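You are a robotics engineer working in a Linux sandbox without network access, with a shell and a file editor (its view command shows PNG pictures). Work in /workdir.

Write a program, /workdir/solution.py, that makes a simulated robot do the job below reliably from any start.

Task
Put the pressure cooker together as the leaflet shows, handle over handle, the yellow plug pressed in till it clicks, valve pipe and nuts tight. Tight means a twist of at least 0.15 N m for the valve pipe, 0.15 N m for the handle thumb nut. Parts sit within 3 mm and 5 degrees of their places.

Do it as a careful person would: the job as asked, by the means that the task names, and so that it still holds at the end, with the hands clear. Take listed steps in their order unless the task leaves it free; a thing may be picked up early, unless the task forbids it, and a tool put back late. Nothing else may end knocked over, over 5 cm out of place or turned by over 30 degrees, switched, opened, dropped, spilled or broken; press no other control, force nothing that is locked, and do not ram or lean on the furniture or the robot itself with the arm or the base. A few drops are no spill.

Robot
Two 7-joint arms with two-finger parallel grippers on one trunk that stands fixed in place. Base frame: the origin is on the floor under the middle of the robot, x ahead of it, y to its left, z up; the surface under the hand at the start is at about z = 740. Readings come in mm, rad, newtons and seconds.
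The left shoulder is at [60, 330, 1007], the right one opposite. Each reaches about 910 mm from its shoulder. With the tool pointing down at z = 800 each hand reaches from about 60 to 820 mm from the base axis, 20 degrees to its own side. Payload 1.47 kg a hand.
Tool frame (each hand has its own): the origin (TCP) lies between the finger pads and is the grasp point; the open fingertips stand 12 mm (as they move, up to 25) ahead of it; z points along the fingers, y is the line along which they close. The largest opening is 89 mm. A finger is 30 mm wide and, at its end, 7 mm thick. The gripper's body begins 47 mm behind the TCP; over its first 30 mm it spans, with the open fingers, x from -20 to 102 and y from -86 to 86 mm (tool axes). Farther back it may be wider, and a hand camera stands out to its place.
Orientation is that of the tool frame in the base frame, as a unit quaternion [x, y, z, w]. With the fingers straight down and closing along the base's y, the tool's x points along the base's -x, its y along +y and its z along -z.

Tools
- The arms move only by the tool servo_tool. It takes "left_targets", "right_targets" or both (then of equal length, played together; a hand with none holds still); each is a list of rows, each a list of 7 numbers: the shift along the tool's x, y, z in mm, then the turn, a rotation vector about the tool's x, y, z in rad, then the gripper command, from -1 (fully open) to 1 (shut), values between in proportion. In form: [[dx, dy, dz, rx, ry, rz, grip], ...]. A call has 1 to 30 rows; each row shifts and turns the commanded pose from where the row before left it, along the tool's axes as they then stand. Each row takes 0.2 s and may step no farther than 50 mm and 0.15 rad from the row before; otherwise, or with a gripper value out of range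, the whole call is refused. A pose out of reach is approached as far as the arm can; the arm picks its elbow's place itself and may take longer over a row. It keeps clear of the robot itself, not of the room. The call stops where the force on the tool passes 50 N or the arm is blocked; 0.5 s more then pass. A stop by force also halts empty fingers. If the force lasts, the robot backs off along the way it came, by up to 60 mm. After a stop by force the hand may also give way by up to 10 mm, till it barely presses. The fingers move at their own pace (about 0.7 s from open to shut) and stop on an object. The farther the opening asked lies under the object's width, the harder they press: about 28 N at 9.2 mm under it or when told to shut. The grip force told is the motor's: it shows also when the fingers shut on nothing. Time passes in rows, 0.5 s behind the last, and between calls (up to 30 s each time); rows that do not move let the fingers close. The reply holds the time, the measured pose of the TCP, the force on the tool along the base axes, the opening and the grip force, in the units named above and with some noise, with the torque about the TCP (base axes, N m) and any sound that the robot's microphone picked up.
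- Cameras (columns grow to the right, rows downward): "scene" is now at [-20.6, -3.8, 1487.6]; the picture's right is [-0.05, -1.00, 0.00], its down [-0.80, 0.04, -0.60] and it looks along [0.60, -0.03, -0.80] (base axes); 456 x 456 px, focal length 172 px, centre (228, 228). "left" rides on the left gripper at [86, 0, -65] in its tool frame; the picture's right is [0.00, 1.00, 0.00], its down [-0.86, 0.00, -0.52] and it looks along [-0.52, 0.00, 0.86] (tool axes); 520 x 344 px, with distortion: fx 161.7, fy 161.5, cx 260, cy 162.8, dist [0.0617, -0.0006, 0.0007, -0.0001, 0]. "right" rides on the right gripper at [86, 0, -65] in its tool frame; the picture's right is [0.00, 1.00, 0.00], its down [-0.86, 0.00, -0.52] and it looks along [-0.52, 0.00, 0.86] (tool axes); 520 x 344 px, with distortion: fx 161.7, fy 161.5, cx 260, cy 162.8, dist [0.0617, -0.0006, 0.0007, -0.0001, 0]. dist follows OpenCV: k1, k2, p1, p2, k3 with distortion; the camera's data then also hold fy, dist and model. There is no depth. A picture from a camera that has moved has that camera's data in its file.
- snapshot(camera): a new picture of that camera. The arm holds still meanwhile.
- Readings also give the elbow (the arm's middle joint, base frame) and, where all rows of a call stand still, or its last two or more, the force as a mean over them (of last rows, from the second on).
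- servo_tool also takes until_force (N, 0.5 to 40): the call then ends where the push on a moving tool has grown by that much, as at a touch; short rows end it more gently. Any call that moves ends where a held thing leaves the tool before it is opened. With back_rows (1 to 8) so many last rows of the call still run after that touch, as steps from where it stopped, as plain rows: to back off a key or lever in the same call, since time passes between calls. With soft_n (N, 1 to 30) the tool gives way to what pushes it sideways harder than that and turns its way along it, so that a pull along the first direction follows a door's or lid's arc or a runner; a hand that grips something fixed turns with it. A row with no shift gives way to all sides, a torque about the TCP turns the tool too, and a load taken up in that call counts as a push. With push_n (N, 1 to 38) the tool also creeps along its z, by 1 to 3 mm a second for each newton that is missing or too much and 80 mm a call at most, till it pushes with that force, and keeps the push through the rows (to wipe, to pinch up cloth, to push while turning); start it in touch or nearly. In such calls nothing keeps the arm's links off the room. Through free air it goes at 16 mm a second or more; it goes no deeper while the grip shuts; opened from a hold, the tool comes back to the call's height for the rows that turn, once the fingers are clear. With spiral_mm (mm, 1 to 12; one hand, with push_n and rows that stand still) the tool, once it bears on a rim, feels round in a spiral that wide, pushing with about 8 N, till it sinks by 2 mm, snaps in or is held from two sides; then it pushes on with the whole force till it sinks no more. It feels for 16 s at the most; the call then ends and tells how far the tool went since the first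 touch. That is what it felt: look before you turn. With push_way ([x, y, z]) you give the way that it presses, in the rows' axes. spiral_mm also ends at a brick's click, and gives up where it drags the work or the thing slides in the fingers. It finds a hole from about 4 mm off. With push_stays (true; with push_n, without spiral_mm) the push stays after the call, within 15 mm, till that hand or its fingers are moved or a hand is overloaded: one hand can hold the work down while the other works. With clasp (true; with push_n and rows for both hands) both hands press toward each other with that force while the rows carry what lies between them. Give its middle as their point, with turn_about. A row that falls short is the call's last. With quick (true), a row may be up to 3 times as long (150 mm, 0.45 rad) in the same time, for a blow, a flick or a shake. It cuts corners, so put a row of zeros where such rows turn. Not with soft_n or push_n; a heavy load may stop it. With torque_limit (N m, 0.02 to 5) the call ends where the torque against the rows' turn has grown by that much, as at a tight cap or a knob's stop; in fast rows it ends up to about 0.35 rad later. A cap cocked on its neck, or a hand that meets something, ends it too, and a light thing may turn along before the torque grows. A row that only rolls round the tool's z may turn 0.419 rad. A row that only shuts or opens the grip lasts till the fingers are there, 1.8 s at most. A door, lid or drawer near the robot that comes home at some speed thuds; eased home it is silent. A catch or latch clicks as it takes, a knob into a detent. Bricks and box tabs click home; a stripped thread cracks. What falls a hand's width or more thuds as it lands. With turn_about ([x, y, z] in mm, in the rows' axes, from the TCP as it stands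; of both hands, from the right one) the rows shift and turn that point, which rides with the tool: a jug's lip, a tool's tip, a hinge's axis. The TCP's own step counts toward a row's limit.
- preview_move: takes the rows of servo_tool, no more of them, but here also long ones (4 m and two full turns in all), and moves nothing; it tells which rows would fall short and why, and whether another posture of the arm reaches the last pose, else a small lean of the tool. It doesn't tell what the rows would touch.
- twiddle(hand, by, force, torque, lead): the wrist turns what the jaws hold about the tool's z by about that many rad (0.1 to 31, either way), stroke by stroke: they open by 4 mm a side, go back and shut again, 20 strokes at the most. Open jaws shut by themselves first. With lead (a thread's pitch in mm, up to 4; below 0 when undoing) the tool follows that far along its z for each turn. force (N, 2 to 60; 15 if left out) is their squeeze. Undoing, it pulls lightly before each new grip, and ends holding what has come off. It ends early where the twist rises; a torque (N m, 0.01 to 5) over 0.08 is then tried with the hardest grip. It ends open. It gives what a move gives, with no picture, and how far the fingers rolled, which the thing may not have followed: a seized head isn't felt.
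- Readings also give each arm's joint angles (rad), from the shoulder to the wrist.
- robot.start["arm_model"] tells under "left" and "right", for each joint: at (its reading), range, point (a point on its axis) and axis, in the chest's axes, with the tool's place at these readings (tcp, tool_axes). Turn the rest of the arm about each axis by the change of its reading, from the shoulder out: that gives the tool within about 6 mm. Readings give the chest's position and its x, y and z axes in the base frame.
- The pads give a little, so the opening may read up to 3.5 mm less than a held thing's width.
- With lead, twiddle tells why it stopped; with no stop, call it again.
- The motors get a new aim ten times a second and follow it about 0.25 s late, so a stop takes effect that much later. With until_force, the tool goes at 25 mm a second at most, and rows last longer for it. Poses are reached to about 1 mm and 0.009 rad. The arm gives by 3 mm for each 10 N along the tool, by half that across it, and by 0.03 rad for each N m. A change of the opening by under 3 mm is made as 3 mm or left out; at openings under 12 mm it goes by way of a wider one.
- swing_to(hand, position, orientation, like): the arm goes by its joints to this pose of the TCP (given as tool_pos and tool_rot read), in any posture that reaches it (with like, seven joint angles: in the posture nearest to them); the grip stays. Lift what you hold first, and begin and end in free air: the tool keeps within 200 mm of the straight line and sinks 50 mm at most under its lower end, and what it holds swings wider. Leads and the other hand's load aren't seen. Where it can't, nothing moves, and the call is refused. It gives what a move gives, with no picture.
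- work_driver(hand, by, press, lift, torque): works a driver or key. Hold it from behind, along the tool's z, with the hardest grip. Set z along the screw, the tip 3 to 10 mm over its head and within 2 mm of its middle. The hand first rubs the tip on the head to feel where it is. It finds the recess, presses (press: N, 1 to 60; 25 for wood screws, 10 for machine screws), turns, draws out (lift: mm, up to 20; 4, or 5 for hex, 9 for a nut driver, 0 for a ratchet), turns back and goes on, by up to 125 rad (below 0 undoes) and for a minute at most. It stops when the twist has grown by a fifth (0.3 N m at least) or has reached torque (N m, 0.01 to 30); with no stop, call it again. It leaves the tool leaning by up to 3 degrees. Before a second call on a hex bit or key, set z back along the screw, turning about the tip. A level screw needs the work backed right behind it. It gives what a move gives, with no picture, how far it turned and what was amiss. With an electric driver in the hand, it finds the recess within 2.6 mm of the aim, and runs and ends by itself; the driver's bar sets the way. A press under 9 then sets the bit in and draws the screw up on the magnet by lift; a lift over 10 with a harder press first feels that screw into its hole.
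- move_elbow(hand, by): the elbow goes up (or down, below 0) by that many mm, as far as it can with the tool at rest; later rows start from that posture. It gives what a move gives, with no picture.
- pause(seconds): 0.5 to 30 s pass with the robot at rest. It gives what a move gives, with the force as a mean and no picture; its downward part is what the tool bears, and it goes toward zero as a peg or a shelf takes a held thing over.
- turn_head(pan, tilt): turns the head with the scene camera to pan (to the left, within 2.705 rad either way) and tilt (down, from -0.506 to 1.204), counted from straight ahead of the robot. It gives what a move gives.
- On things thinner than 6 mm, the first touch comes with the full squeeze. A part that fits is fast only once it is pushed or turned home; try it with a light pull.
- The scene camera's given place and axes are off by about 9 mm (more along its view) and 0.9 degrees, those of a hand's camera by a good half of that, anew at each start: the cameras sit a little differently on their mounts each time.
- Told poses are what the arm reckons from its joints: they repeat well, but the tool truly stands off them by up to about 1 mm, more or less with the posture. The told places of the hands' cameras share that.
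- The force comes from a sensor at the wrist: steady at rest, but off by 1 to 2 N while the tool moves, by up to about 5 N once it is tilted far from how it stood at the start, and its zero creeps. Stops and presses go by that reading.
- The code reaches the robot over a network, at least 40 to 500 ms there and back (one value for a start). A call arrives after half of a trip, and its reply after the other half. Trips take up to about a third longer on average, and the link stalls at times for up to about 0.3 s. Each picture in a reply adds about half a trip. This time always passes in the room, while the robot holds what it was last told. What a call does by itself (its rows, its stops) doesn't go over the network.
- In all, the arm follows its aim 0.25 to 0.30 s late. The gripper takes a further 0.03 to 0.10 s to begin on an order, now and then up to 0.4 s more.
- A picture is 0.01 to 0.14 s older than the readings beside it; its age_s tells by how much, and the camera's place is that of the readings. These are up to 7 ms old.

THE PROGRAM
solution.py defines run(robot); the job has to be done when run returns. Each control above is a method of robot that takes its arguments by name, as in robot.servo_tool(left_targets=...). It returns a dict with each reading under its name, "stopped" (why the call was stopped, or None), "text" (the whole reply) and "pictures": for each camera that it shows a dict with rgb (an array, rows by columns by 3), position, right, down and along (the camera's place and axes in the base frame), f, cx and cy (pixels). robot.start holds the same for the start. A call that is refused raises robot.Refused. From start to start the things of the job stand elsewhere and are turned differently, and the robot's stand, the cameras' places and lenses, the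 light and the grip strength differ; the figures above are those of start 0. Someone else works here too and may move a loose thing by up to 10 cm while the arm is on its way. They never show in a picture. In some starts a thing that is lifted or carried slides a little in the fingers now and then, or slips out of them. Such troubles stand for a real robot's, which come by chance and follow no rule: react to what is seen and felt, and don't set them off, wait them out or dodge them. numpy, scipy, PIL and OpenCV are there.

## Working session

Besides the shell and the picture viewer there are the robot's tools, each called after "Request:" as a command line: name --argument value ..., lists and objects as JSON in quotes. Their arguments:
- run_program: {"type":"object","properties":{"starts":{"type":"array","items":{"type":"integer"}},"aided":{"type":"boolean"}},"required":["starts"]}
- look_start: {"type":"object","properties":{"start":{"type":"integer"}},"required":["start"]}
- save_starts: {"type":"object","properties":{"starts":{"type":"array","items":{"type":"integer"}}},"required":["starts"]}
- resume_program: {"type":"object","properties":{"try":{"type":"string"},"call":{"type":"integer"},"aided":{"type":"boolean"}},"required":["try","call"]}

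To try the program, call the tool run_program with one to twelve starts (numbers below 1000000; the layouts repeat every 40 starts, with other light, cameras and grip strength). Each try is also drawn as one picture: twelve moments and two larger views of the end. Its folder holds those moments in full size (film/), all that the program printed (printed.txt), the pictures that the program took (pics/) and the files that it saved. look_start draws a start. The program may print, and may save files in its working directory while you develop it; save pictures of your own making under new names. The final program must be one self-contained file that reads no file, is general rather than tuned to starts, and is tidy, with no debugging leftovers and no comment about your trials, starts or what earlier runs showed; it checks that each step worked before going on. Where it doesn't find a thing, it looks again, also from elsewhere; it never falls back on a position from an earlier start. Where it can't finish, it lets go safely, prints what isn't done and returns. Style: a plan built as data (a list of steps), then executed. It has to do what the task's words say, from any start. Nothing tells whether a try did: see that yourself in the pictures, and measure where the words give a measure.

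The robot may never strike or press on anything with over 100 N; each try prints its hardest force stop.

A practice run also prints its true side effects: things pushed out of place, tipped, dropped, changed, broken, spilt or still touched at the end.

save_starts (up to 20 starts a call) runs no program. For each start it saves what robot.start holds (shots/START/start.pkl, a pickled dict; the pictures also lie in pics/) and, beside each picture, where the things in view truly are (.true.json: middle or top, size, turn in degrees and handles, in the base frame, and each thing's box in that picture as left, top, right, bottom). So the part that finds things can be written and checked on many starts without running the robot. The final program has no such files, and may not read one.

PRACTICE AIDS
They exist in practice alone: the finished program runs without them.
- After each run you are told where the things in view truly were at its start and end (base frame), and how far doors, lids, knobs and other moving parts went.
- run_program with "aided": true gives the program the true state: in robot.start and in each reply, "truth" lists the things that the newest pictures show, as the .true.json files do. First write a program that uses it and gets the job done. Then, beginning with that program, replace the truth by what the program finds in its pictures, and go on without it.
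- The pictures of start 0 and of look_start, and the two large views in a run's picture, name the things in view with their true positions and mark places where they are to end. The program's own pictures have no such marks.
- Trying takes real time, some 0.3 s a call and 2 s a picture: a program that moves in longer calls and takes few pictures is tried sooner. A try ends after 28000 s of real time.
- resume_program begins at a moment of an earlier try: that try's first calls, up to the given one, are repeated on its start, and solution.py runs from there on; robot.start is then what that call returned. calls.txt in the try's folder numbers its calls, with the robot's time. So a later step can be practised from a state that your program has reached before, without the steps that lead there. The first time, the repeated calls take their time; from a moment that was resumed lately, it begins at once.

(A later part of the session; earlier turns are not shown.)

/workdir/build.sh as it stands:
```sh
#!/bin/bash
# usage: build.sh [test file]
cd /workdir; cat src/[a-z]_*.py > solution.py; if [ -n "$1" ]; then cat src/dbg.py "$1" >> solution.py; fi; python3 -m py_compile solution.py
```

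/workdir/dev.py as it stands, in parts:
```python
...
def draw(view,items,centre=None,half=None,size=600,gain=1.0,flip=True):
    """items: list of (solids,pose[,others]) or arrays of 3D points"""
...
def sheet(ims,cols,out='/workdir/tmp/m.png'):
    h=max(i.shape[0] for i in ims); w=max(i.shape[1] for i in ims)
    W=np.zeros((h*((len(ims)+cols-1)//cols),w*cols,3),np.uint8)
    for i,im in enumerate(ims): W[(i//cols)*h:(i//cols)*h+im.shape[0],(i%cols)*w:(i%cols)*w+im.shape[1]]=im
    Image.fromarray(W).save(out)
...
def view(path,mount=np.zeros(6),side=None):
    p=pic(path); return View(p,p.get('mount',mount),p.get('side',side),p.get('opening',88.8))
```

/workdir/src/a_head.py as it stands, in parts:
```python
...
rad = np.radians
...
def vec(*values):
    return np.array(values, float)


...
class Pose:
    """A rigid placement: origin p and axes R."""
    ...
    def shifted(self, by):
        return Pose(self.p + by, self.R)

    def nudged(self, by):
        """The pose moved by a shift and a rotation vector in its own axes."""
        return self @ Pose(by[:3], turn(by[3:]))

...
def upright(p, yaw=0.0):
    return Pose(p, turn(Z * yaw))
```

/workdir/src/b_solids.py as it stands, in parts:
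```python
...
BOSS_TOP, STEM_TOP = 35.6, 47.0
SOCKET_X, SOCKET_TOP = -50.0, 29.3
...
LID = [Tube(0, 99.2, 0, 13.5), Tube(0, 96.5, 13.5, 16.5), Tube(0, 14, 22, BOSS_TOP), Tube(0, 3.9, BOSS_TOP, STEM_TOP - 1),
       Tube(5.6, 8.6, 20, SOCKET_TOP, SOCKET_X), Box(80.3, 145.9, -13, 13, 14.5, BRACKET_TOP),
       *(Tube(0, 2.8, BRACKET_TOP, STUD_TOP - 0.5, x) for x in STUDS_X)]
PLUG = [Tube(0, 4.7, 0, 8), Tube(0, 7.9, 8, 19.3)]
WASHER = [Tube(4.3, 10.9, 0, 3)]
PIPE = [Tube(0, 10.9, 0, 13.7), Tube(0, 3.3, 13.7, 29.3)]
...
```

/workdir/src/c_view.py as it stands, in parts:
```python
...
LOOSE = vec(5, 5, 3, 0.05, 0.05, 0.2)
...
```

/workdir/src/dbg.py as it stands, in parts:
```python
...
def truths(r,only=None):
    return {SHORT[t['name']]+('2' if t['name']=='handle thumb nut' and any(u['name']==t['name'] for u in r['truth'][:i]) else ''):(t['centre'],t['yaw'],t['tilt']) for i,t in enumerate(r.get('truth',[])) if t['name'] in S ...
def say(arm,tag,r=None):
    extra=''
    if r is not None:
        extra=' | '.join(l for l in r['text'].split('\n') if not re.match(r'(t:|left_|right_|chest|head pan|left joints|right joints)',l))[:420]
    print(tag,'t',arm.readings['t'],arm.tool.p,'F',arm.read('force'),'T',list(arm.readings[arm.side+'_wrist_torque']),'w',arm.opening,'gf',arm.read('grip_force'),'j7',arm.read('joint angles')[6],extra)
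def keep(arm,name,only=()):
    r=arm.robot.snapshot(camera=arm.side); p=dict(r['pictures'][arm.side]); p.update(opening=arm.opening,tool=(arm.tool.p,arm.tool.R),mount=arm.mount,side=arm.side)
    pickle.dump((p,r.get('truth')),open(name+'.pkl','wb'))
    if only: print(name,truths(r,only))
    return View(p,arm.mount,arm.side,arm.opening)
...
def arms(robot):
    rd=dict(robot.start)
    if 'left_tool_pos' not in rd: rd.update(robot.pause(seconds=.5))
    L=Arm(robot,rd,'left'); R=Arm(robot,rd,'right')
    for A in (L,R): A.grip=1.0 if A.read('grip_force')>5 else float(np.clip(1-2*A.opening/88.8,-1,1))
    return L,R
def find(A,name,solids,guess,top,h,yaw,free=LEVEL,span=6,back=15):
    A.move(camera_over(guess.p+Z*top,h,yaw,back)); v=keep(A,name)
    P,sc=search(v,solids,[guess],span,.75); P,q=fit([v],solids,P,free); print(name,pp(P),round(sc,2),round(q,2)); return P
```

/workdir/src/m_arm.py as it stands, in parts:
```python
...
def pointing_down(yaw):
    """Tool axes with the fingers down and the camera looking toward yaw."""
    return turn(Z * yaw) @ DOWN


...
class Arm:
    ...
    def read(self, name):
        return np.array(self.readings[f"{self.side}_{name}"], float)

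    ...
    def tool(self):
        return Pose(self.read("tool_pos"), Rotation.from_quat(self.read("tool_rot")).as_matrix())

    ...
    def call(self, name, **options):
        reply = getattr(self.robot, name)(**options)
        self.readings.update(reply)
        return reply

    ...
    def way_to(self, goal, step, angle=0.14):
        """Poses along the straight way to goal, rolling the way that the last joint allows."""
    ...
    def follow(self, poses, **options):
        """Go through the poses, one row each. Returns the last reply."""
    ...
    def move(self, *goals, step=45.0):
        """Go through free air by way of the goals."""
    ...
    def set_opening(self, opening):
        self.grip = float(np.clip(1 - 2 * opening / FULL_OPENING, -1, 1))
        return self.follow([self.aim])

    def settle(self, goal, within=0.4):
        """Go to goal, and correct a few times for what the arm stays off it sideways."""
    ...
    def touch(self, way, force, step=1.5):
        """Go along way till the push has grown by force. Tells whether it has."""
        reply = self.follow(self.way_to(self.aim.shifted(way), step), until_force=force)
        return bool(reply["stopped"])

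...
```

View /workdir/start0/pics/000_scene.png

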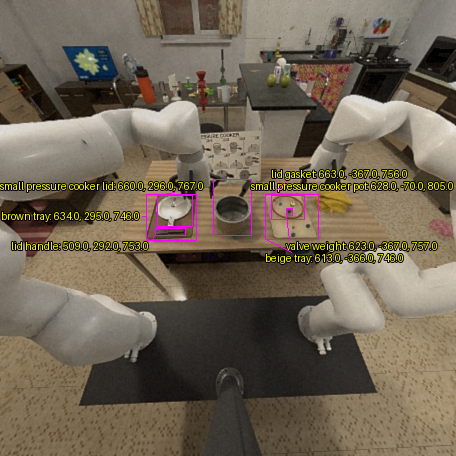

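```bash
cd /workdir && cat > tmp/x1.py <<'EOF'
def run(robot):
    L,R=arms(robot)
    R.mount=vec(2.45, -0.5236, 0.6546, 0.0057, -0.0046, -0.0043)
    lid=upright((549.3,-20.5,853.7),rad(179))
    R.move(Pose((450,-200,1020),pointing_down(rad(180))))
    lid=find(R,'lid',LID,lid,30,130,rad(200),LOOSE,span=3)
    # plug
    R.move(Pose((480,-300,1000),pointing_down(rad(180))))
    P=find(R,'plug',PLUG,upright((515,-335,744)),20,130,rad(180))
    rel=Pose(Z*(10+25),pointing_down(rad(180)))
    G=P@rel
    R.set_opening(34); R.move(G.shifted(Z*30)); R.settle(G); say(R,'grip',R.set_opening(0))
    R.move(G.shifted(Z*40),step=12); keep(R,'plugheld',['plug'])
    S=lid@vec(SOCKET_X,0,SOCKET_TOP)
    G=Pose(S+Z*(35+4),G.R)
    R.move(Pose((R.aim.p[0],R.aim.p[1],G.p[2]+30),R.aim.R),G.shifted(Z*30)); R.settle(G); keep(R,'plugover',['plug','lid'])
    say(R,'over')
    r=R.follow([R.aim]*2,push_n=36,spiral_mm=4); say(R,'spiral',r); keep(R,'plugin',['plug','lid'])
    say(R,'open',R.set_opening(34)); R.move(R.aim.shifted(Z*40),step=20); keep(R,'plugon',['plug','lid'])
    # washer
    R.move(Pose((600,-300,1000),pointing_down(rad(180))))
    P=find(R,'wash',WASHER,upright((690,-300,752)),3,130,rad(180))
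    rel=Pose(Z*(-0.5+25),pointing_down(rad(180)))
    G=P@rel
    R.set_opening(40); R.move(G.shifted(Z*30)); R.settle(G); say(R,'grip',R.set_opening(0))
    R.move(G.shifted(Z*40),step=12); keep(R,'washheld',['washer'])
    S=lid@vec(0,0,STEM_TOP)
    G=Pose(S+Z*(24.5+4),G.R)
    R.move(Pose((R.aim.p[0],R.aim.p[1],G.p[2]+30),R.aim.R),G.shifted(Z*30)); R.settle(G); keep(R,'washover',['washer','lid'])
    say(R,'over')
    print(R.touch(-Z*18,3)); say(R,'down'); keep(R,'washdown',['washer','lid'])
    say(R,'open',R.set_opening(40)); R.move(R.aim.shifted(Z*40),step=20); keep(R,'washon',['washer','lid'])
    # pipe
    R.move(Pose((600,-300,1000),pointing_down(rad(180))))
    P=find(R,'pipe',PIPE,upright((685,-370,744)),14,130,rad(180))
    rel=Pose(Z*(3+25),pointing_down(rad(180)))
    G=P@rel
    R.set_opening(40); R.move(G.shifted(Z*30)); R.settle(G); say(R,'grip',R.set_opening(0))
    R.move(G.shifted(Z*40),step=12); keep(R,'pipeheld',['pipe'])
    G=Pose(S+Z*(28+4),G.R)
    R.move(Pose((R.aim.p[0],R.aim.p[1],G.p[2]+30),R.aim.R),G.shifted(Z*30)); R.settle(G); keep(R,'pipeover',['pipe','lid'])
    say(R,'over')
    print(R.touch(-Z*18,3)); say(R,'down'); keep(R,'pipedown',['pipe','lid'])
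EOF
./build.sh tmp/x1.py
```

```text
(no output)
```

Request:
resume_program --try "012_start3" --call 84 --aided true

```text
start 3: the program crashed; ended at 199 s after 24 calls; force stops 0; side effects: none; picture: runs/013_start3/film.png
truly, at the start (base frame, mm): small pressure cooker pot middle [678.0, -44.0, 805.0], turned -160.0 degrees; lid gasket middle [665.0, -335.0, 756.0], turned -90.0 degrees; small pressure cooker lid middle [658.0, 340.0, 767.0], turned 166.0 degrees; valve washer middle [690.0, -300.0, 753.0], turned -90.0 degrees; valve weight middle [625.0, -335.0, 757.0], turned -90.0 degrees; lid handle middle [511.0, 377.0, 753.0], turned -104.0 degrees; safety plug middle [515.0, -335.0, 754.0], turned -90.0 degrees; valve pipe middle [685.0, -370.0, 759.0], turned -90.0 degrees; handle thumb nut middle [484.0, -273.0, 752.0], turned -23.0 degrees; handle thumb nut middle [525.0, -405.0, 752.0], turned -32.0 degrees; beige tray middle [615.0, -335.0, 746.0], turned -90.0 degrees
truly, at the end (base frame, mm): small pressure cooker pot middle [480.0, -18.0, 805.0], turned 179.0 degrees; lid gasket middle [550.0, -19.0, 861.0], turned -91.0 degrees; small pressure cooker lid middle [525.0, -18.0, 877.0], turned 179.0 degrees; valve washer middle [690.0, -300.0, 753.0], turned -90.0 degrees; valve weight middle [625.0, -335.0, 757.0], turned -90.0 degrees; lid handle middle [511.0, 377.0, 753.0], turned -104.0 degrees; safety plug middle [599.0, -20.0, 885.0], turned -91.0 degrees; valve pipe middle [685.0, -370.0, 759.0], turned -90.0 degrees; handle thumb nut middle [484.0, -273.0, 752.0], turned -23.0 degrees; handle thumb nut middle [525.0, -405.0, 752.0], turned -32.0 degrees; brown tray middle [632.0, 347.0, 746.0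], turned -104.0 degrees; beige tray middle [615.0, -335.0, 746.0], turned -90.0 degrees; cooker leaflet middle [995.0, 13.0, 873.0], turned -94.0 degrees
lid [549.12, -21.25, 853.23] yaw 179.3 tilt 0.3 0.5 0.8
plug [514.85, -335.63, 744.0] yaw 0.0 tilt 0.0 0.61 0.96
grip t 163.9 [ 515.  -335.4  779.5] F [ 0.2  0.2 -0.3] T [-0.02, 0.03, 0.0] w 15.2 gf 28.5 j7 -0.14 
plugheld {'plug': ([516.0, -336.0, 793.0], -90.0, 0)}
plugover {'lid': ([526.0, -20.0, 877.0], 179.0, 0), 'plug': ([599.0, -22.0, 896.0], -90.0, 0)}
over t 176.6 [598.5 -22.7 921.8] F [ 0.2  0.  -0.3] T [0.0, 0.04, 0.0] w 16.1 gf 28.1 j7 0.464 
spiral t 195.2 [598.7 -20.6 910.4] F [-7.   1.1  9.2] T [0.03, 0.23, -0.01] w 16.1 gf 28.2 j7 0.469 the right tool went since the first touch: [-0.3, 1.0, -0.1]
plugin {'lid': ([525.0, -18.0, 876.0], 179.0, 0), 'plug': ([599.0, -20.0, 885.0], -90.0, 1)}
open t 197.2 [598.7 -20.7 910.5] F [ 0.2  0.  -0.3] T [0.0, 0.02, 0.0] w 33.7 gf 0.0 j7 0.471 
Traceback (most recent call last):
  File "solution.py", line 595, in run
    say(R,'open',R.set_opening(34)); R.move(R.aim.shifted(Z*40),step=20); keep(R,'plugon',['plug','lid'])
                                     ~~~~~~^^^^^^^^^^^^^^^^^^^^^^^^^^^^^
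  File "solution.py", line 521, in move
    raise Trouble(f"the {self.side} arm did not get through: {reply['stopped'] or 'it fell short'}")
<run_path>.Trouble: the right arm did not get through: it fell short
```

```bash
cd /workdir && tail -8 runs/013_start3/calls.txt; ls runs/013_start3; cat > tmp/t1.py <<'EOF'
exec(open('/workdir/dev.py').read())
ims=[]
for n in ['plugheld','plugover','plugin']:
    v=view(f'runs/013_start3/{n}.pkl'); ims.append(draw(v,[],centre=v.tool@vec(0,0,28),half=45,size=450))
sheet(ims,3)
EOF
python3 tmp/t1.py
```

```text
101 174.4 s servo_tool
102 175.5 s servo_tool
103 176.6 s servo_tool
104 176.9 s snapshot
105 195.2 s servo_tool
106 195.5 s snapshot
107 197.2 s servo_tool
108 198.5 s servo_tool
calls.txt
film
film.png
lid.pkl
pics
plug.pkl
plugheld.pkl
plugin.pkl
plugover.pkl
printed.txt
solution.py
```

View /workdir/tmp/m.png

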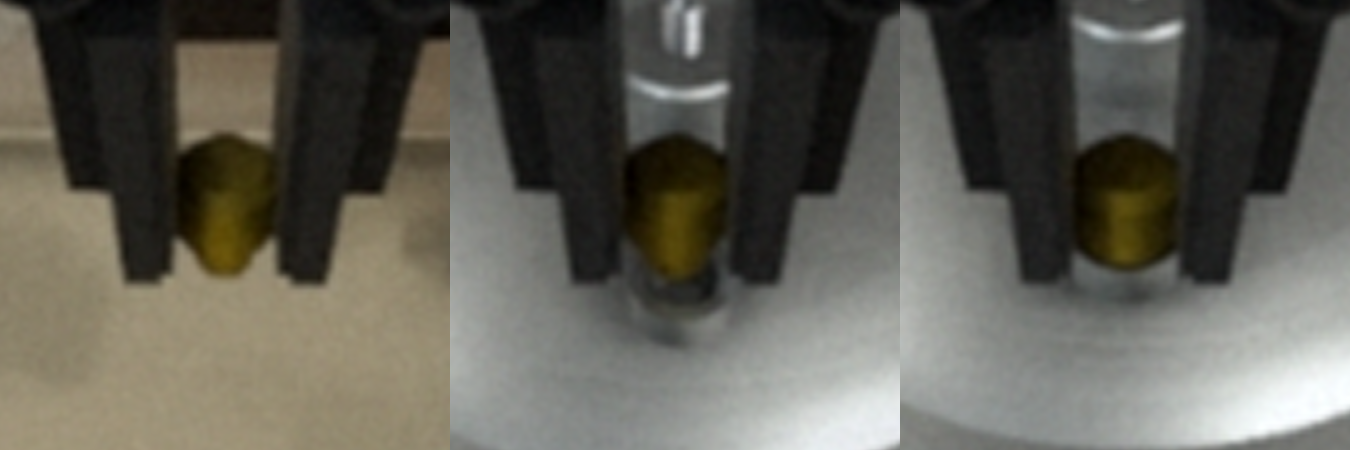

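```bash
cd /workdir && cat > tmp/x1.py <<'EOF'
def run(robot):
    L,R=arms(robot)
    R.mount=vec(2.45, -0.5236, 0.6546, 0.0057, -0.0046, -0.0043)
    say(R,'start')
    z0=R.tool
    r=R.follow([R.aim.shifted(Z*10),R.aim.shifted(Z*20),R.aim.shifted(Z*30)]); print(r['text'][-700:]); say(R,'up',r)
    R.set_opening(0)
    R.move(z0.shifted(Z*18)); 
    for f in (3,5,5,5,5,5,5):
        r=R.follow(R.way_to(R.aim.shifted(-Z*14),1),until_force=f); say(R,'touch',r)
    say(R,'p',R.call('pause',seconds=.5)); keep(R,'pressed',['plug','lid'])
    r=R.follow([R.aim]*10,push_n=36); say(R,'push',r); keep(R,'pressed',['plug','lid'])
    r=R.follow([R.aim.shifted(Z*10),R.aim.shifted(Z*20),R.aim.shifted(Z*30)]); say(R,'up',r); keep(R,'pressed',['plug','lid'])
EOF
./build.sh tmp/x1.py
```

```text
(no output)
```

Request:
resume_program --try "013_start3" --call 107 --aided true

```text
start 3: the program ran to its end; ended at 220 s after 16 calls; force stops 0; side effects: none; picture: runs/014_start3/film.png
truly, at the start (base frame, mm): small pressure cooker pot middle [678.0, -44.0, 805.0], turned -160.0 degrees; lid gasket middle [665.0, -335.0, 756.0], turned -90.0 degrees; small pressure cooker lid middle [658.0, 340.0, 767.0], turned 166.0 degrees; valve washer middle [690.0, -300.0, 753.0], turned -90.0 degrees; valve weight middle [625.0, -335.0, 757.0], turned -90.0 degrees; lid handle middle [511.0, 377.0, 753.0], turned -104.0 degrees; safety plug middle [515.0, -335.0, 754.0], turned -90.0 degrees; valve pipe middle [685.0, -370.0, 759.0], turned -90.0 degrees; handle thumb nut middle [484.0, -273.0, 752.0], turned -23.0 degrees; handle thumb nut middle [525.0, -405.0, 752.0], turned -32.0 degrees; beige tray middle [615.0, -335.0, 746.0], turned -90.0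 degrees
truly, at the end (base frame, mm): small pressure cooker pot middle [485.0, -17.0, 805.0], turned 178.0 degrees; small pressure cooker lid middle [530.0, -18.0, 877.0], turned 177.0 degrees; valve washer middle [690.0, -300.0, 753.0], turned -90.0 degrees; valve weight middle [625.0, -335.0, 757.0], turned -90.0 degrees; lid handle middle [511.0, 377.0, 753.0], turned -104.0 degrees; safety plug middle [603.0, -21.0, 884.0], turned -105.0 degrees; valve pipe middle [685.0, -370.0, 759.0], turned -90.0 degrees; handle thumb nut middle [484.0, -273.0, 752.0], turned -23.0 degrees; handle thumb nut middle [525.0, -405.0, 752.0], turned -32.0 degrees; beige tray middle [615.0, -335.0, 746.0], turned -90.0 degrees; brown tray middle [632.0, 347.0, 746.0], turned -104.0 degrees; cooker leaflet middle [995.0, 13.0, 873.0], turned -94.0 degrees
n, tilt: [0.005, 0.782]
up t 197.0 [597.6 -21.8 933.5] F [ 0.3  0.  -0.4] T [0.0, 0.04, 0.0] w 33.7 gf 0.0 j7 0.476 
touch t 202.2 [600.5 -22.3 919.5] F [0.2 0.1 0.1] T [-0.02, 0.03, 0.0] w 0.0 gf 22.4 j7 0.487 stopped in row 10 (right hand): the force on the tool changed by as much as was asked; the commanded pose now lies on the row's line, as far along as the tool got
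touch t 204.0 [601.  -22.1 919.5] F [0.1 0.1 0.3] T [-0.03, 0.01, 0.0] w 0.0 gf 22.5 j7 0.487 stopped in row 5 (right hand): the force on the tool changed by as much as was asked; the commanded pose now lies on the row's line, as far along as the tool got
touch t 205.9 [600.9 -22.1 919.5] F [0.1 0.2 0.3] T [-0.04, 0.01, 0.0] w 0.0 gf 22.5 j7 0.487 stopped in row 6 (right hand): the force on the tool changed by as much as was asked; the commanded pose now lies on the row's line, as far along as the tool got
touch t 207.9 [600.8 -22.1 919.5] F [0.2 0.2 0.3] T [-0.04, 0.01, 0.0] w 0.0 gf 22.5 j7 0.489 stopped in row 6 (right hand): the force on the tool changed by as much as was asked; the commanded pose now lies on the row's line, as far along as the tool got
touch t 209.8 [600.9 -22.  919.5] F [0.1 0.2 0.3] T [-0.04, 0.02, 0.0] w 0.0 gf 22.8 j7 0.489 stopped in row 5 (right hand): the force on the tool changed by as much as was asked; the commanded pose now lies on the row's line, as far along as the tool got
touch t 211.7 [600.9 -22.  919.5] F [0.2 0.1 0.2] T [-0.03, 0.03, 0.0] w 0.0 gf 21.9 j7 0.489 stopped in row 6 (right hand): the force on the tool changed by as much as was asked; the commanded pose now lies on the row's line, as far along as the tool got
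touch t 213.6 [601.  -22.  919.5] F [ 0.2  0.1 -0.1] T [-0.02, 0.03, 0.0] w 0.0 gf 22.6 j7 0.489 stopped in row 5 (right hand): the force on the tool changed by as much as was asked; the commanded pose now lies on the row's line, as far along as the tool got
p t 214.9 [601.  -22.  919.5] F [ 0.2  0.2 -0.1] T [-0.04, 0.03, 0.0] w 0.0 gf 22.2 j7 0.489 
pressed {'lid': ([528.0, -18.0, 877.0], 177.0, 0), 'plug': ([601.0, -22.0, 885.0], -106.0, 0)}
push t 218.1 [603.  -21.  918.2] F [-11.6  -6.5  36.1] T [-0.25, 0.49, -0.09] w 0.0 gf 21.9 j7 0.489 heard: snap
pressed {'lid': ([530.0, -18.0, 877.0], 177.0, 0), 'plug': ([603.0, -21.0, 884.0], -105.0, 0)}
up t 219.9 [600.4 -22.4 920.3] F [ 0.2  0.1 -0.5] T [-0.02, 0.03, 0.0] w 0.0 gf 22.6 j7 0.492 
pressed {'lid': ([530.0, -18.0, 877.0], 177.0, 0), 'plug': ([603.0, -21.0, 884.0], -105.0, 0)}
```

```bash
cd /workdir && tail -9 runs/014_start3/calls.txt; cat > tmp/x1.py <<'EOF'
def run(robot):
    L,R=arms(robot)
    R.mount=vec(2.45, -0.5236, 0.6546, 0.0057, -0.0046, -0.0043)
    say(R,'start')
    r=R.follow(R.way_to(R.aim.shifted(-Z*16),1),until_force=3); say(R,'touch',r); keep(R,'a',['plug','lid'])
    r=R.follow([R.aim]*10,push_n=25); say(R,'push',r); print(r.keys()); keep(R,'a',['plug','lid'])
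    say(R,'p',R.call('pause',seconds=.5))
    say(R,'p',R.call('pause',seconds=1.5))
    say(R,'zero',R.follow([R.aim]*3))
    for i in range(8):
        r=R.call('servo_tool',right_targets=[[0,0,-3,0,0,0,1.0]]); say(R,'up3',r)
    R.aim=R.tool
    keep(R,'a',['plug','lid'])
    for f in (10,20,30,38):
        r=R.follow(R.way_to(R.aim.shifted(-Z*45),1.5),until_force=f); say(R,'touch',r); keep(R,'a',['plug','lid'])
    say(R,'open',R.set_opening(34)); R.move(R.aim.shifted(Z*40),step=20); say(R,'up'); keep(R,'plugon',['plug','lid'])
EOF
./build.sh tmp/x1.py
```

```text
115 209.8 s servo_tool
116 211.7 s servo_tool
117 213.6 s servo_tool
118 214.9 s pause
119 215.1 s snapshot
120 218.1 s servo_tool
121 218.3 s snapshot
122 219.9 s servo_tool
123 220.1 s snapshot
```

Request:
resume_program --try "013_start3" --call 103 --aided true

```text
start 3: the program ran to its end; ended at 216 s after 27 calls; force stops 0; side effects: none; picture: runs/015_start3/film.png
truly, at the start (base frame, mm): small pressure cooker pot middle [678.0, -44.0, 805.0], turned -160.0 degrees; lid gasket middle [665.0, -335.0, 756.0], turned -90.0 degrees; small pressure cooker lid middle [658.0, 340.0, 767.0], turned 166.0 degrees; valve washer middle [690.0, -300.0, 753.0], turned -90.0 degrees; valve weight middle [625.0, -335.0, 757.0], turned -90.0 degrees; lid handle middle [511.0, 377.0, 753.0], turned -104.0 degrees; safety plug middle [515.0, -335.0, 754.0], turned -90.0 degrees; valve pipe middle [685.0, -370.0, 759.0], turned -90.0 degrees; handle thumb nut middle [484.0, -273.0, 752.0], turned -23.0 degrees; handle thumb nut middle [525.0, -405.0, 752.0], turned -32.0 degrees; beige tray middle [615.0, -335.0, 746.0], turned -90.0 degrees
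truly, at the end (base frame, mm): small pressure cooker pot middle [482.0, -22.0, 805.0], turned -179.0 degrees; small pressure cooker lid middle [527.0, -21.0, 877.0], turned 180.0 degrees; valve washer middle [690.0, -300.0, 753.0], turned -90.0 degrees; valve weight middle [625.0, -335.0, 757.0], turned -90.0 degrees; lid handle middle [511.0, 377.0, 753.0], turned -104.0 degrees; safety plug middle [600.0, -21.0, 884.0], turned -90.0 degrees; valve pipe middle [685.0, -370.0, 759.0], turned -90.0 degrees; handle thumb nut middle [484.0, -273.0, 752.0], turned -23.0 degrees; handle thumb nut middle [525.0, -405.0, 752.0], turned -32.0 degrees; brown tray middle [632.0, 347.0, 746.0], turned -104.0 degrees; beige tray middle [615.0, -335.0, 746.0], turned -90.0 degrees; cooker leaflet middle [995.0, 13.0, 873.0], turned -94.0 degrees
 T [-0.06, 0.19, -0.01] w 16.1 gf 28.1 j7 0.468 
up3 t 190.1 [600.5 -20.6 908.3] F [-3.1 -1.9 15.2] T [-0.02, 0.09, -0.04] w 16.1 gf 27.4 j7 0.469 
up3 t 191.1 [600.6 -20.6 908.4] F [-1.2 -0.8 11.2] T [0.01, 0.01, -0.04] w 16.1 gf 27.7 j7 0.469 
up3 t 192.1 [600.6 -20.6 908.4] F [0.9 0.5 6.9] T [-0.01, -0.07, -0.02] w 16.1 gf 28.4 j7 0.469 
up3 t 193.1 [600.6 -20.6 908.4] F [3.  1.5 2.6] T [0.05, -0.12, 0.0] w 16.1 gf 28.0 j7 0.469 
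up3 t 194.2 [599.2 -21.4 908.5] F [ 1.9  0.8 -0.3] T [0.13, -0.08, -0.05] w 16.1 gf 27.9 j7 0.468 
up3 t 195.2 [598.5 -21.6 909.7] F [-0.2  0.2 -2.8] T [0.01, -0.07, -0.01] w 16.1 gf 27.8 j7 0.469 
up3 t 196.2 [599.  -21.7 914. ] F [ 0.   0.1 -2.9] T [-0.01, -0.04, 0.0] w 16.1 gf 27.8 j7 0.471 
a {'lid': ([526.0, -21.0, 879.0], 179.0, 2), 'plug': ([599.0, -22.0, 890.0], -90.0, 2)}
touch t 199.4 [598.7 -22.1 908.6] F [ 0.3 -0.2  0.1] T [0.0, 0.06, 0.01] w 16.1 gf 27.9 j7 0.468 stopped in row 10 (right hand): the force on the tool changed by as much as was asked; the commanded pose now lies on the row's line, as far along as the tool got
a {'lid': ([525.0, -21.0, 877.0], 179.0, 0), 'plug': ([599.0, -22.0, 884.0], -90.0, 0)}
touch t 202.6 [599.3 -21.7 908.7] F [ 0.9  0.3 -0.1] T [-0.01, 0.01, 0.01] w 16.1 gf 28.2 j7 0.469 stopped in row 10 (right hand): the force on the tool changed by as much as was asked; the commanded pose now lies on the row's line, as far along as the tool got
a {'lid': ([526.0, -21.0, 877.0], 180.0, 0), 'plug': ([599.0, -22.0, 884.0], -90.0, 0)}
touch t 207.3 [600.5 -21.3 906.9] F [2.2 0.3 0.1] T [-0.1, -0.07, 0.0] w 16.1 gf 27.9 j7 0.471 stopped in row 17 (right hand): the force on the tool changed by as much as was asked; the commanded pose now lies on the row's line, as far along as the tool got
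a {'lid': ([527.0, -21.0, 877.0], 180.0, 0), 'plug': ([600.0, -21.0, 884.0], -90.0, 0)}
touch t 212.2 [600.6 -21.5 906.9] F [2.7 0.  1.1] T [-0.11, -0.02, 0.02] w 16.1 gf 27.4 j7 0.475 stopped in row 19 (right hand): the force on the tool changed by as much as was asked; the commanded pose now lies on the row's line, as far along as the tool got
a {'lid': ([527.0, -21.0, 877.0], 180.0, 0), 'plug': ([600.0, -21.0, 884.0], -90.0, 0)}
open t 213.9 [598.7 -21.5 905.5] F [ 0.2  0.1 -0.6] T [-0.01, 0.04, 0.0] w 33.7 gf 0.1 j7 0.466 
up t 215.1 [599.  -22.7 946.1] F [ 0.3  0.1 -0.6] T [-0.02, 0.04, -0.01] w 33.7 gf 0.1 j7 0.469 
plugon {'lid': ([527.0, -21.0, 877.0], 180.0, 0), 'plug': ([600.0, -21.0, 884.0], -90.0, 0)}
```

```bash
cd /workdir && head -12 runs/015_start3/printed.txt
```

```text
start t 176.6 [598.4 -22.5 921.8] F [ 0.2  0.  -0.3] T [0.0, 0.04, 0.0] w 16.1 gf 27.7 j7 0.464 
touch t 179.4 [598.8 -21.8 915.3] F [ 0.3  0.1 -0.4] T [-0.01, 0.03, 0.0] w 16.1 gf 28.0 j7 0.464 stopped in row 10 (right hand): the force on the tool changed by as much as was asked; the commanded pose now lies on the row's line, as far along as the tool got
a {'lid': ([525.0, -21.0, 877.0], 179.0, 0), 'plug': ([599.0, -22.0, 890.0], -90.0, 0)}
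push t 182.7 [600.1 -20.9 908.7] F [-9.2 -4.8 24. ] T [-0.14, 0.26, -0.01] w 16.1 gf 27.7 j7 0.464 heard: snap
dict_keys(['stopped', 'text', 't', 'left_tool_pos', 'left_tool_rot', 'left_force', 'left_mean force', 'left_wrist_torque', 'left_gripper_width', 'left_grip_force', 'left_joint angles', 'left_elbow', 'right_tool_pos', 'right_tool_rot', 'right_force', 'right_mean force', 'right_wrist_torque', 'right_gripper_width', 'right_grip_force', 'right_joint angles', 'right_elbow', "right joints allow a turn about the tool's z of", 'chest position', 'chest axes', 'head pan, tilt', 'heard', 'truth', 'pictures'])
a {'lid': ([527.0, -20.0, 877.0], 180.0, 0), 'plug': ([600.0, -21.0, 884.0], -90.0, 0)}
p t 184.3 [600.2 -20.8 908.6] F [-8.9 -4.7 23.9] T [-0.15, 0.24, 0.01] w 16.1 gf 28.0 j7 0.463 
p t 186.6 [600.4 -20.8 908.4] F [-8.6 -4.4 23.7] T [-0.12, 0.22, -0.04] w 16.1 gf 28.3 j7 0.464 
zero t 188.0 [600.5 -20.7 908.4] F [-8.2 -4.2 23.5] T [-0.11, 0.24, -0.04] w 16.1 gf 28.2 j7 0.464 
up3 t 189.1 [600.5 -20.7 908.3] F [-5.1 -3.1 19.4] T [-0.06, 0.19, -0.01] w 16.1 gf 28.1 j7 0.468 
up3 t 190.1 [600.5 -20.6 908.3] F [-3.1 -1.9 15.2] T [-0.02, 0.09, -0.04] w 16.1 gf 27.4 j7 0.469 
up3 t 191.1 [600.6 -20.6 908.4] F [-1.2 -0.8 11.2] T [0.01, 0.01, -0.04] w 16.1 gf 27.7 j7 0.469 
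```

```bash
cd /workdir && tail -2 runs/015_start3/calls.txt; cat > tmp/x1.py <<'EOF'
def run(robot):
    L,R=arms(robot)
    R.mount=vec(2.45, -0.5236, 0.6546, 0.0057, -0.0046, -0.0043)
    lid=upright((550.5,-21,853.5),rad(180))
    R.set_opening(40); R.move(R.aim.shifted(Z*40))
    lid=find(R,'lid',LID,lid,30,130,rad(200),LOOSE,span=3)
    # washer
    R.move(Pose((600,-300,1000),pointing_down(rad(180))))
    P=find(R,'wash',WASHER,upright((690,-300,752)),3,130,rad(180))
    rel=Pose(Z*(-0.5+25),pointing_down(rad(180)))
    G=P@rel
    R.set_opening(40); R.move(G.shifted(Z*30)); R.settle(G); say(R,'grip',R.set_opening(0))
    R.move(G.shifted(Z*40),step=12); keep(R,'washheld',['washer'])
    S=lid@vec(0,0,STEM_TOP)
    G=Pose(S+Z*(24.5+4),G.R)
    R.move(Pose((R.aim.p[0],R.aim.p[1],G.p[2]+30),R.aim.R),G.shifted(Z*30)); R.settle(G); keep(R,'washover',['washer','lid'])
    say(R,'over')
    print(R.touch(-Z*18,3)); say(R,'down'); keep(R,'washdown',['washer','lid'])
    say(R,'open',R.set_opening(40)); R.move(R.aim.shifted(Z*40),step=20); keep(R,'washon',['washer','lid'])
    # pipe
    R.move(Pose((600,-300,1000),pointing_down(rad(180))))
    P=find(R,'pipe',PIPE,upright((685,-370,744)),14,130,rad(180))
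    rel=Pose(Z*(3+25),pointing_down(rad(180)))
    G=P@rel
    R.set_opening(40); R.move(G.shifted(Z*30)); R.settle(G); say(R,'grip',R.set_opening(0))
    R.move(G.shifted(Z*40),step=12); keep(R,'pipeheld',['pipe'])
    G=Pose(S+Z*(28+4),G.R)
    R.move(Pose((R.aim.p[0],R.aim.p[1],G.p[2]+30),R.aim.R),G.shifted(Z*30)); R.settle(G); keep(R,'pipeover',['pipe','lid'])
    say(R,'over')
    print(R.touch(-Z*18,3)); say(R,'down'); keep(R,'pipedown',['pipe','lid'])
    for i in range(3):
        r=R.call('twiddle',hand='right',by=25,force=15,torque=0.25,lead=1.25); say(R,'tw',r); keep(R,'pipetw',['pipe','lid','pot'])
        if 'rose' in r['text'] or r['stopped']: break
EOF
./build.sh tmp/x1.py
```

```text
129 215.1 s servo_tool
130 215.3 s snapshot
```

Request:
resume_program --try "015_start3" --call 130 --aided true

```text
start 3: the program ran to its end; ended at 383 s after 49 calls; force stops 0; side effects: none; picture: runs/016_start3/film.png
truly, at the start (base frame, mm): small pressure cooker pot middle [678.0, -44.0, 805.0], turned -160.0 degrees; lid gasket middle [665.0, -335.0, 756.0], turned -90.0 degrees; small pressure cooker lid middle [658.0, 340.0, 767.0], turned 166.0 degrees; valve washer middle [690.0, -300.0, 753.0], turned -90.0 degrees; valve weight middle [625.0, -335.0, 757.0], turned -90.0 degrees; lid handle middle [511.0, 377.0, 753.0], turned -104.0 degrees; safety plug middle [515.0, -335.0, 754.0], turned -90.0 degrees; valve pipe middle [685.0, -370.0, 759.0], turned -90.0 degrees; handle thumb nut middle [484.0, -273.0, 752.0], turned -23.0 degrees; handle thumb nut middle [525.0, -405.0, 752.0], turned -32.0 degrees; beige tray middle [615.0, -335.0, 746.0], turned -90.0 degrees
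truly, at the end (base frame, mm): small pressure cooker pot middle [482.0, -21.0, 805.0], turned 180.0 degrees; small pressure cooker lid middle [538.0, -3.0, 877.0], turned 122.0 degrees; valve washer middle [551.0, -23.0, 890.0], turned -127.0 degrees; valve weight middle [625.0, -335.0, 757.0], turned -90.0 degrees; lid handle middle [511.0, 377.0, 753.0], turned -104.0 degrees; safety plug middle [577.0, -65.0, 884.0], turned -148.0 degrees; valve pipe middle [550.0, -23.0, 907.0], turned -140.0 degrees; handle thumb nut middle [484.0, -273.0, 752.0], turned -23.0 degrees; brown tray middle [632.0, 347.0, 746.0], turned -104.0 degrees; beige tray middle [615.0, -335.0, 746.0], turned -90.0 degrees; cooker leaflet middle [995.0, 13.0, 873.0], turned -94.0 degrees
lid [549.88, -21.75, 853.02] yaw 179.8 tilt 0.5 0.48 0.82
wash [689.7, -300.74, 752.0] yaw 0.0 tilt 0.0 0.64 0.96
grip t 235.9 [ 690.  -301.   776.7] F [ 0.2  0.2 -0.4] T [-0.04, 0.03, 0.0] w 22.0 gf 27.4 j7 -0.087 
washheld {'washer': ([689.0, -301.0, 793.0], -90.0, 0)}
washover {'lid': ([527.0, -21.0, 877.0], 180.0, 0), 'washer': ([550.0, -21.0, 905.0], -71.0, 0)}
over t 246.0 [549.8 -20.7 928.2] F [ 0.2  0.2 -0.4] T [-0.03, 0.02, 0.0] w 20.9 gf 28.2 j7 0.513 
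True
down t 249.7 [549.9 -21.1 913.8] F [0.2 0.2 0. ] T [-0.03, 0.03, 0.0] w 20.5 gf 28.0 j7 0.511 
washdown {'lid': ([527.0, -21.0, 877.0], 180.0, 0), 'washer': ([550.0, -21.0, 891.0], -68.0, 0)}
open t 251.3 [549.8 -21.2 913.8] F [ 0.3  0.2 -0.4] T [-0.04, 0.04, 0.0] w 39.6 gf 0.1 j7 0.511 
washon {'lid': ([527.0, -21.0, 877.0], 180.0, 0), 'washer': ([550.0, -21.0, 890.0], -68.0, 0)}
pipe [684.86, -370.55, 744.0] yaw 0.0 tilt 0.0 0.4 0.78
grip t 263.5 [ 684.9 -370.4  772.7] F [ 0.2  0.2 -0.3] T [-0.03, 0.03, 0.0] w 22.0 gf 28.1 j7 -0.222 
pipeheld {'pipe': ([684.0, -371.0, 799.0], -90.0, 0)}
pipeover {'lid': ([527.0, -21.0, 877.0], 180.0, 0), 'pipe': ([550.0, -22.0, 918.0], -84.0, 0)}
over t 271.1 [550.  -21.7 931.4] F [ 0.1  0.2 -0.9] T [-0.03, 0.01, 0.0] w 22.0 gf 27.9 j7 0.511 
True
down t 273.5 [550.2 -21.8 925.4] F [ 0.2  0.3 -0.1] T [-0.03, 0.03, 0.0] w 22.0 gf 28.4 j7 0.511 
pipedown {'lid': ([527.0, -22.0, 877.0], 180.0, 0), 'pipe': ([550.0, -22.0, 912.0], -84.0, 0)}
tw t 335.4 [550.5 -21.8 922.7] F [ 0.2  0.4 -0.3] T [-0.06, 0.03, -0.01] w 34.1 gf 0.0 j7 3.053 fingers rolled: 18.326 | strokes: 7
pipetw {'pot': ([482.0, -21.0, 805.0], -179.0, 0), 'lid': ([527.0, -22.0, 877.0], 180.0, 0), 'pipe': ([550.0, -22.0, 908.0], -50.0, 0)}
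tw t 382.3 [550.6 -22.5 921.3] F [ 0.1  0.4 -0.5] T [-0.06, 0.01, -0.01] w 33.7 gf 0.1 j7 1.196 fingers rolled: 7.034 | strokes: 5 | stopped: it turns too hard, or the strokes slip, at about 0.23 N m
pipetw {'pot': ([482.0, -21.0, 805.0], 180.0, 0), 'lid': ([538.0, -3.0, 877.0], 122.0, 0), 'pipe': ([550.0, -23.0, 907.0], -140.0, 0)}
```

```bash
cd /workdir && grep -n twiddle runs/016_start3/calls.txt; cat > tmp/x1.py <<'EOF'
def run(robot):
    L,R=arms(robot)
    R.mount=vec(2.45, -0.5236, 0.6546, 0.0057, -0.0046, -0.0043)
    for i in range(3):
        r=R.call('twiddle',hand='right',by=25,force=15,torque=0.07,lead=1.25); say(R,'tw',r); keep(R,'pipetw',['pipe','lid','pot'])
        if 'stopped' in r['text'] or r['stopped']: break
    print({k:v for k,v in r.items() if k not in('truth','pictures','text') and not k.startswith('left')})
    R.aim=R.tool; R.grip=1-2*34/88.8
    R.move(Pose(R.aim.p,pointing_down(rad(250))))
    say(R,'grip',R.set_opening(0))
    say(R,'push',R.follow([R.aim]*4,push_n=15))
    for lim in (0.2,0.3,0.5):
        r=R.follow([R.aim.nudged(vec(0,0,0,0,0,0.03*k)) for k in range(1,25)],push_n=15,torque_limit=lim); say(R,'tight',r); keep(R,'pipetw',['pipe','lid','pot'])
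EOF
./build.sh tmp/x1.py
```

```text
176:176 335.4 s twiddle
178:178 382.3 s twiddle
```

Request:
resume_program --try "016_start3" --call 177 --aided true

```text
start 3: the program ran to its end; ended at 398 s after 11 calls; force stops 0; side effects: cooker lid is still touched; cooker washer is still touched; cooker pipe is still touched; picture: runs/017_start3/film.png
truly, at the start (base frame, mm): small pressure cooker pot middle [678.0, -44.0, 805.0], turned -160.0 degrees; lid gasket middle [665.0, -335.0, 756.0], turned -90.0 degrees; small pressure cooker lid middle [658.0, 340.0, 767.0], turned 166.0 degrees; valve washer middle [690.0, -300.0, 753.0], turned -90.0 degrees; valve weight middle [625.0, -335.0, 757.0], turned -90.0 degrees; lid handle middle [511.0, 377.0, 753.0], turned -104.0 degrees; safety plug middle [515.0, -335.0, 754.0], turned -90.0 degrees; valve pipe middle [685.0, -370.0, 759.0], turned -90.0 degrees; handle thumb nut middle [484.0, -273.0, 752.0], turned -23.0 degrees; handle thumb nut middle [525.0, -405.0, 752.0], turned -32.0 degrees; beige tray middle [615.0, -335.0, 746.0], turned -90.0 degrees
truly, at the end (base frame, mm): small pressure cooker pot middle [484.0, -19.0, 805.0], turned 179.0 degrees; small pressure cooker lid middle [529.0, -19.0, 877.0], turned 175.0 degrees; valve washer middle [553.0, -20.0, 890.0], turned -75.0 degrees; valve weight middle [625.0, -335.0, 757.0], turned -90.0 degrees; lid handle middle [511.0, 377.0, 753.0], turned -104.0 degrees; safety plug middle [602.0, -24.0, 884.0], turned -94.0 degrees; valve pipe middle [552.0, -20.0, 907.0], turned -93.0 degrees; handle thumb nut middle [484.0, -273.0, 752.0], turned -23.0 degrees; handle thumb nut middle [525.0, -405.0, 752.0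], turned -32.0 degrees; brown tray middle [632.0, 347.0, 746.0], turned -104.0 degrees; beige tray middle [615.0, -335.0, 746.0], turned -90.0 degrees; cooker leaflet middle [995.0, 13.0, 873.0], turned -94.0 degrees
tw t 378.5 [550.8 -22.1 921.6] F [ 0.1  0.2 -0.4] T [-0.04, 0.01, -0.01] w 32.8 gf 0.0 j7 -0.363 fingers rolled: 6.824 | strokes: 5 | stopped: the twist at the wrist rose to the torque asked for
pipetw {'pot': ([482.0, -22.0, 805.0], -179.0, 0), 'lid': ([528.0, -20.0, 877.0], 176.0, 0), 'pipe': ([551.0, -22.0, 907.0], -79.0, 0)}
{'stopped': 'the twist at the wrist rose to the torque asked for', 't': 378.5, 'right_tool_pos': [550.8, -22.1, 921.6], 'right_tool_rot': [0.878, 0.479, -0.003, -0.001], 'right_force': [0.1, 0.2, -0.4], 'right_mean force': [0.04, 0.3, -0.38], 'right_wrist_torque': [-0.04, 0.01, -0.01], 'right_gripper_width': 32.8, 'right_grip_force': 0.0, 'right_joint angles': [0.335, 0.419, 0.269, 1.634, -0.117, 1.108, -0.363], 'right_elbow': [212.0, -262.1, 1254.1], 'chest position': [-0.0, -0.0, 1007.0], 'chest axes': [[1.0, 0.0, 0.0], [0.0, 1.0, 0.0], [0.0, 0.0, 1.0]], 'head pan, tilt': [0.005, 0.782], 'fingers rolled': 6.824, 'strokes': 5}
grip t 381.4 [550.9 -21.9 921.7] F [-0.3  0.4 -0.4] T [-0.04, 0.02, -0.01] w 22.0 gf 27.7 j7 -0.579 
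push t 383.0 [551.1 -21.7 921.5] F [-7.6 -4.8 16.3] T [-0.16, 0.2, -0.02] w 22.0 gf 28.6 j7 -0.578 
tight t 387.9 [552.1 -20.7 917.3] F [-0.2  0.1  0.7] T [-0.05, -0.01, -0.1] w 21.6 gf 28.4 j7 -0.239 stopped in row 13 (right hand): the torque grew by the amount asked; the commanded pose is now the measured one
pipetw {'pot': ([482.0, -21.0, 805.0], -179.0, 0), 'lid': ([528.0, -20.0, 877.0], 176.0, 0), 'pipe': ([551.0, -22.0, 907.0], -82.0, 0)}
tight t 394.4 [554.4 -19.8 914.1] F [ 0.3  0.8 -0.2] T [-0.04, 0.03, -0.12] w 22.0 gf 27.6 j7 0.14 stopped in row 15 (right hand): the torque grew by the amount asked; the commanded pose is now the measured one
pipetw {'pot': ([483.0, -21.0, 805.0], -179.0, 0), 'lid': ([528.0, -20.0, 877.0], 176.0, 0), 'pipe': ([552.0, -21.0, 907.0], -90.0, 0)}
tight t 397.6 [555.9 -19.2 913.9] F [-0.1  0.4  0. ] T [-0.07, 0.12, -0.2] w 22.0 gf 28.0 j7 0.25 stopped in row 6 (right hand): the torque grew by the amount asked; the commanded pose is now the measured one
pipetw {'pot': ([484.0, -19.0, 805.0], 179.0, 0), 'lid': ([529.0, -19.0, 877.0], 175.0, 0), 'pipe': ([552.0, -20.0, 907.0], -93.0, 0)}
```

```bash
cd /workdir; tail -12 runs/017_start3/calls.txt; cat > tmp/x1.py <<'EOF'
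def run(robot):
    L,R=arms(robot)
    R.mount=vec(2.45, -0.5236, 0.6546, 0.0057, -0.0046, -0.0043)
    def st(tag):
        r=R.robot.snapshot(camera='right'); t=truths(r,['pipe','lid','pot'])
        print(tag,R.tool.p,'yaw %.1f'%np.degrees(R.tool.yaw),'F',R.read('force'),'Tz',R.read('wrist_torque')[2],'w',R.opening,{k:v[1] for k,v in t.items()})
    R.move(Pose(R.aim.p+Z*3,pointing_down(rad(250)))); st('open')
    R.set_opening(0); st('grip')
    for i in range(5):
        R.call('servo_tool',right_targets=[[0,0,0,0,0,0.03,1.0]]*2); st('roll')
    R.aim=R.tool
    R.follow([R.aim]*4,push_n=8); st('push')
    for i in range(8):
        R.call('servo_tool',right_targets=[[0,0,0,0,0,0.03,1.0]]*2); st('roll')
EOF
./build.sh tmp/x1.py
```

```text
177 335.6 s snapshot
178 378.5 s twiddle
179 378.8 s snapshot
180 380.2 s servo_tool
181 381.4 s servo_tool
182 383.0 s servo_tool
183 387.9 s servo_tool
184 388.2 s snapshot
185 394.4 s servo_tool
186 394.7 s snapshot
187 397.6 s servo_tool
188 397.8 s snapshot
```

Request:
resume_program --try "017_start3" --call 178 --aided true

```text
start 3: the program ran to its end; ended at 405 s after 32 calls; force stops 0; side effects: cooker pipe is still touched; picture: runs/018_start3/film.png
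truly, at the start (base frame, mm): small pressure cooker pot middle [678.0, -44.0, 805.0], turned -160.0 degrees; lid gasket middle [665.0, -335.0, 756.0], turned -90.0 degrees; small pressure cooker lid middle [658.0, 340.0, 767.0], turned 166.0 degrees; valve washer middle [690.0, -300.0, 753.0], turned -90.0 degrees; valve weight middle [625.0, -335.0, 757.0], turned -90.0 degrees; lid handle middle [511.0, 377.0, 753.0], turned -104.0 degrees; safety plug middle [515.0, -335.0, 754.0], turned -90.0 degrees; valve pipe middle [685.0, -370.0, 759.0], turned -90.0 degrees; handle thumb nut middle [484.0, -273.0, 752.0], turned -23.0 degrees; handle thumb nut middle [525.0, -405.0, 752.0], turned -32.0 degrees; beige tray middle [615.0, -335.0, 746.0], turned -90.0 degrees
truly, at the end (base frame, mm): small pressure cooker pot middle [482.0, -21.0, 805.0], turned -180.0 degrees; small pressure cooker lid middle [528.0, -20.0, 876.0], turned 176.0 degrees; valve washer middle [551.0, -21.0, 890.0], turned -74.0 degrees; valve weight middle [625.0, -335.0, 757.0], turned -90.0 degrees; lid handle middle [511.0, 377.0, 753.0], turned -104.0 degrees; safety plug middle [601.0, -25.0, 884.0], turned -94.0 degrees; valve pipe middle [551.0, -22.0, 907.0], turned -86.0 degrees; handle thumb nut middle [484.0, -273.0, 752.0], turned -23.0 degrees; handle thumb nut middle [525.0, -405.0, 752.0], turned -32.0 degrees; brown tray middle [632.0, 347.0, 746.0], turned -104.0 degrees; beige tray middle [615.0, -335.0, 746.0], turned -90.0 degrees; cooker leaflet middle [995.0, 13.0, 873.0], turned -94.0 degrees
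open [550.6 -21.9 924.6] yaw 70.0 F [ 0.3  0.2 -0.5] Tz -0.02 w 32.8 {'pot': -179.0, 'lid': 176.0, 'pipe': -79.0}
grip [550.8 -22.1 924.2] yaw 70.0 F [-0.2  0.2 -0.5] Tz 0.0 w 22.0 {'pot': -179.0, 'lid': 176.0, 'pipe': -79.0}
roll [550.8 -22.1 924.2] yaw 67.0 F [ 0.   0.2 -0.5] Tz 0.14 w 22.0 {'pot': -179.0, 'lid': 176.0, 'pipe': -82.0}
roll [550.8 -22.  924.2] yaw 63.4 F [ 0.2  0.5 -0.6] Tz 0.11 w 22.0 {'pot': -179.0, 'lid': 176.0, 'pipe': -83.0}
roll [550.9 -22.  924.1] yaw 60.0 F [ 0.3  0.4 -0.5] Tz 0.14 w 21.6 {'pot': -179.0, 'lid': 176.0, 'pipe': -83.0}
roll [550.9 -22.  924.1] yaw 56.5 F [-0.1  0.4 -0.5] Tz 0.1 w 21.6 {'pot': -179.0, 'lid': 176.0, 'pipe': -83.0}
roll [550.9 -21.9 924.1] yaw 53.0 F [ 0.6  0.2 -0.4] Tz 0.16 w 22.0 {'pot': -179.0, 'lid': 176.0, 'pipe': -83.0}
push [551.  -21.9 924.1] yaw 52.8 F [-3.8 -2.4  8.5] Tz 0.05 w 22.0 {'pot': -179.0, 'lid': 176.0, 'pipe': -83.0}
roll [551.3 -21.6 923.8] yaw 49.8 F [-3.2 -1.8  8.2] Tz 0.14 w 22.0 {'pot': -179.0, 'lid': 176.0, 'pipe': -84.0}
roll [551.6 -21.5 923.6] yaw 46.7 F [-2.8 -1.3  8.2] Tz 0.2 w 21.6 {'pot': -180.0, 'lid': 176.0, 'pipe': -84.0}
roll [551.7 -21.4 923.3] yaw 42.7 F [-1.1 -0.3  7.1] Tz 0.16 w 21.6 {'pot': -180.0, 'lid': 176.0, 'pipe': -85.0}
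roll [551.7 -21.  923.2] yaw 39.4 F [-0.4  0.1  6. ] Tz 0.16 w 22.0 {'pot': -180.0, 'lid': 176.0, 'pipe': -85.0}
roll [551.8 -20.9 923. ] yaw 36.0 F [-0.5 -0.4  5.8] Tz 0.2 w 22.0 {'pot': -180.0, 'lid': 176.0, 'pipe': -85.0}
roll [552.  -21.  922.8] yaw 32.5 F [0.1 0.8 5.5] Tz 0.16 w 22.0 {'pot': -180.0, 'lid': 176.0, 'pipe': -86.0}
roll [551.9 -21.3 922.4] yaw 29.3 F [-0.8  0.1  5.9] Tz 0.14 w 22.0 {'pot': -180.0, 'lid': 176.0, 'pipe': -86.0}
roll [552.  -21.3 922.1] yaw 25.4 F [-0.3  0.1  5.9] Tz 0.1 w 21.6 {'pot': -180.0, 'lid': 176.0, 'pipe': -86.0}
```

```bash
cd /workdir && cat > tmp/x1.py <<'EOF'
def run(robot):
    L,R=arms(robot)
    R.mount=vec(2.45, -0.5236, 0.6546, 0.0057, -0.0046, -0.0043)
    def st(tag,pic=True):
        t=truths(R.robot.snapshot(camera='right'),['pipe','lid','pot']) if pic else {}
        print(tag,R.tool.p,'yaw %.1f'%np.degrees(R.tool.yaw),'F',R.read('force'),'Tz',R.read('wrist_torque')[2],'w',R.opening,{k:v[1] for k,v in t.items()})
    R.move(Pose(R.aim.p+Z*0,pointing_down(rad(230))))
    R.set_opening(0); st('grip')
    R.call('servo_tool',right_targets=[[0,0,0,0,0,-0.03,1.0]]*12); st('undo')
    R.call('servo_tool',right_targets=[[0,0,0,0,0,0.03,1.0]]*7); st('back')
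    for i in range(12):
        R.call('servo_tool',right_targets=[[0,0,0,0,0,0.03,1.0]]); st('roll')
    for rate in (0.1,0.2,0.4):
        R.call('servo_tool',right_targets=[[0,0,0,0,0,rate,1.0]]*2); st('fast')
    r=R.call('twiddle',hand='right',by=3,force=60,torque=0.2,lead=1.25); say(R,'tw',r); st('tw')
    r=R.call('twiddle',hand='right',by=3,force=60,torque=0.5); say(R,'tw',r); st('tw')
EOF
./build.sh tmp/x1.py
```

```text
(no output)
```

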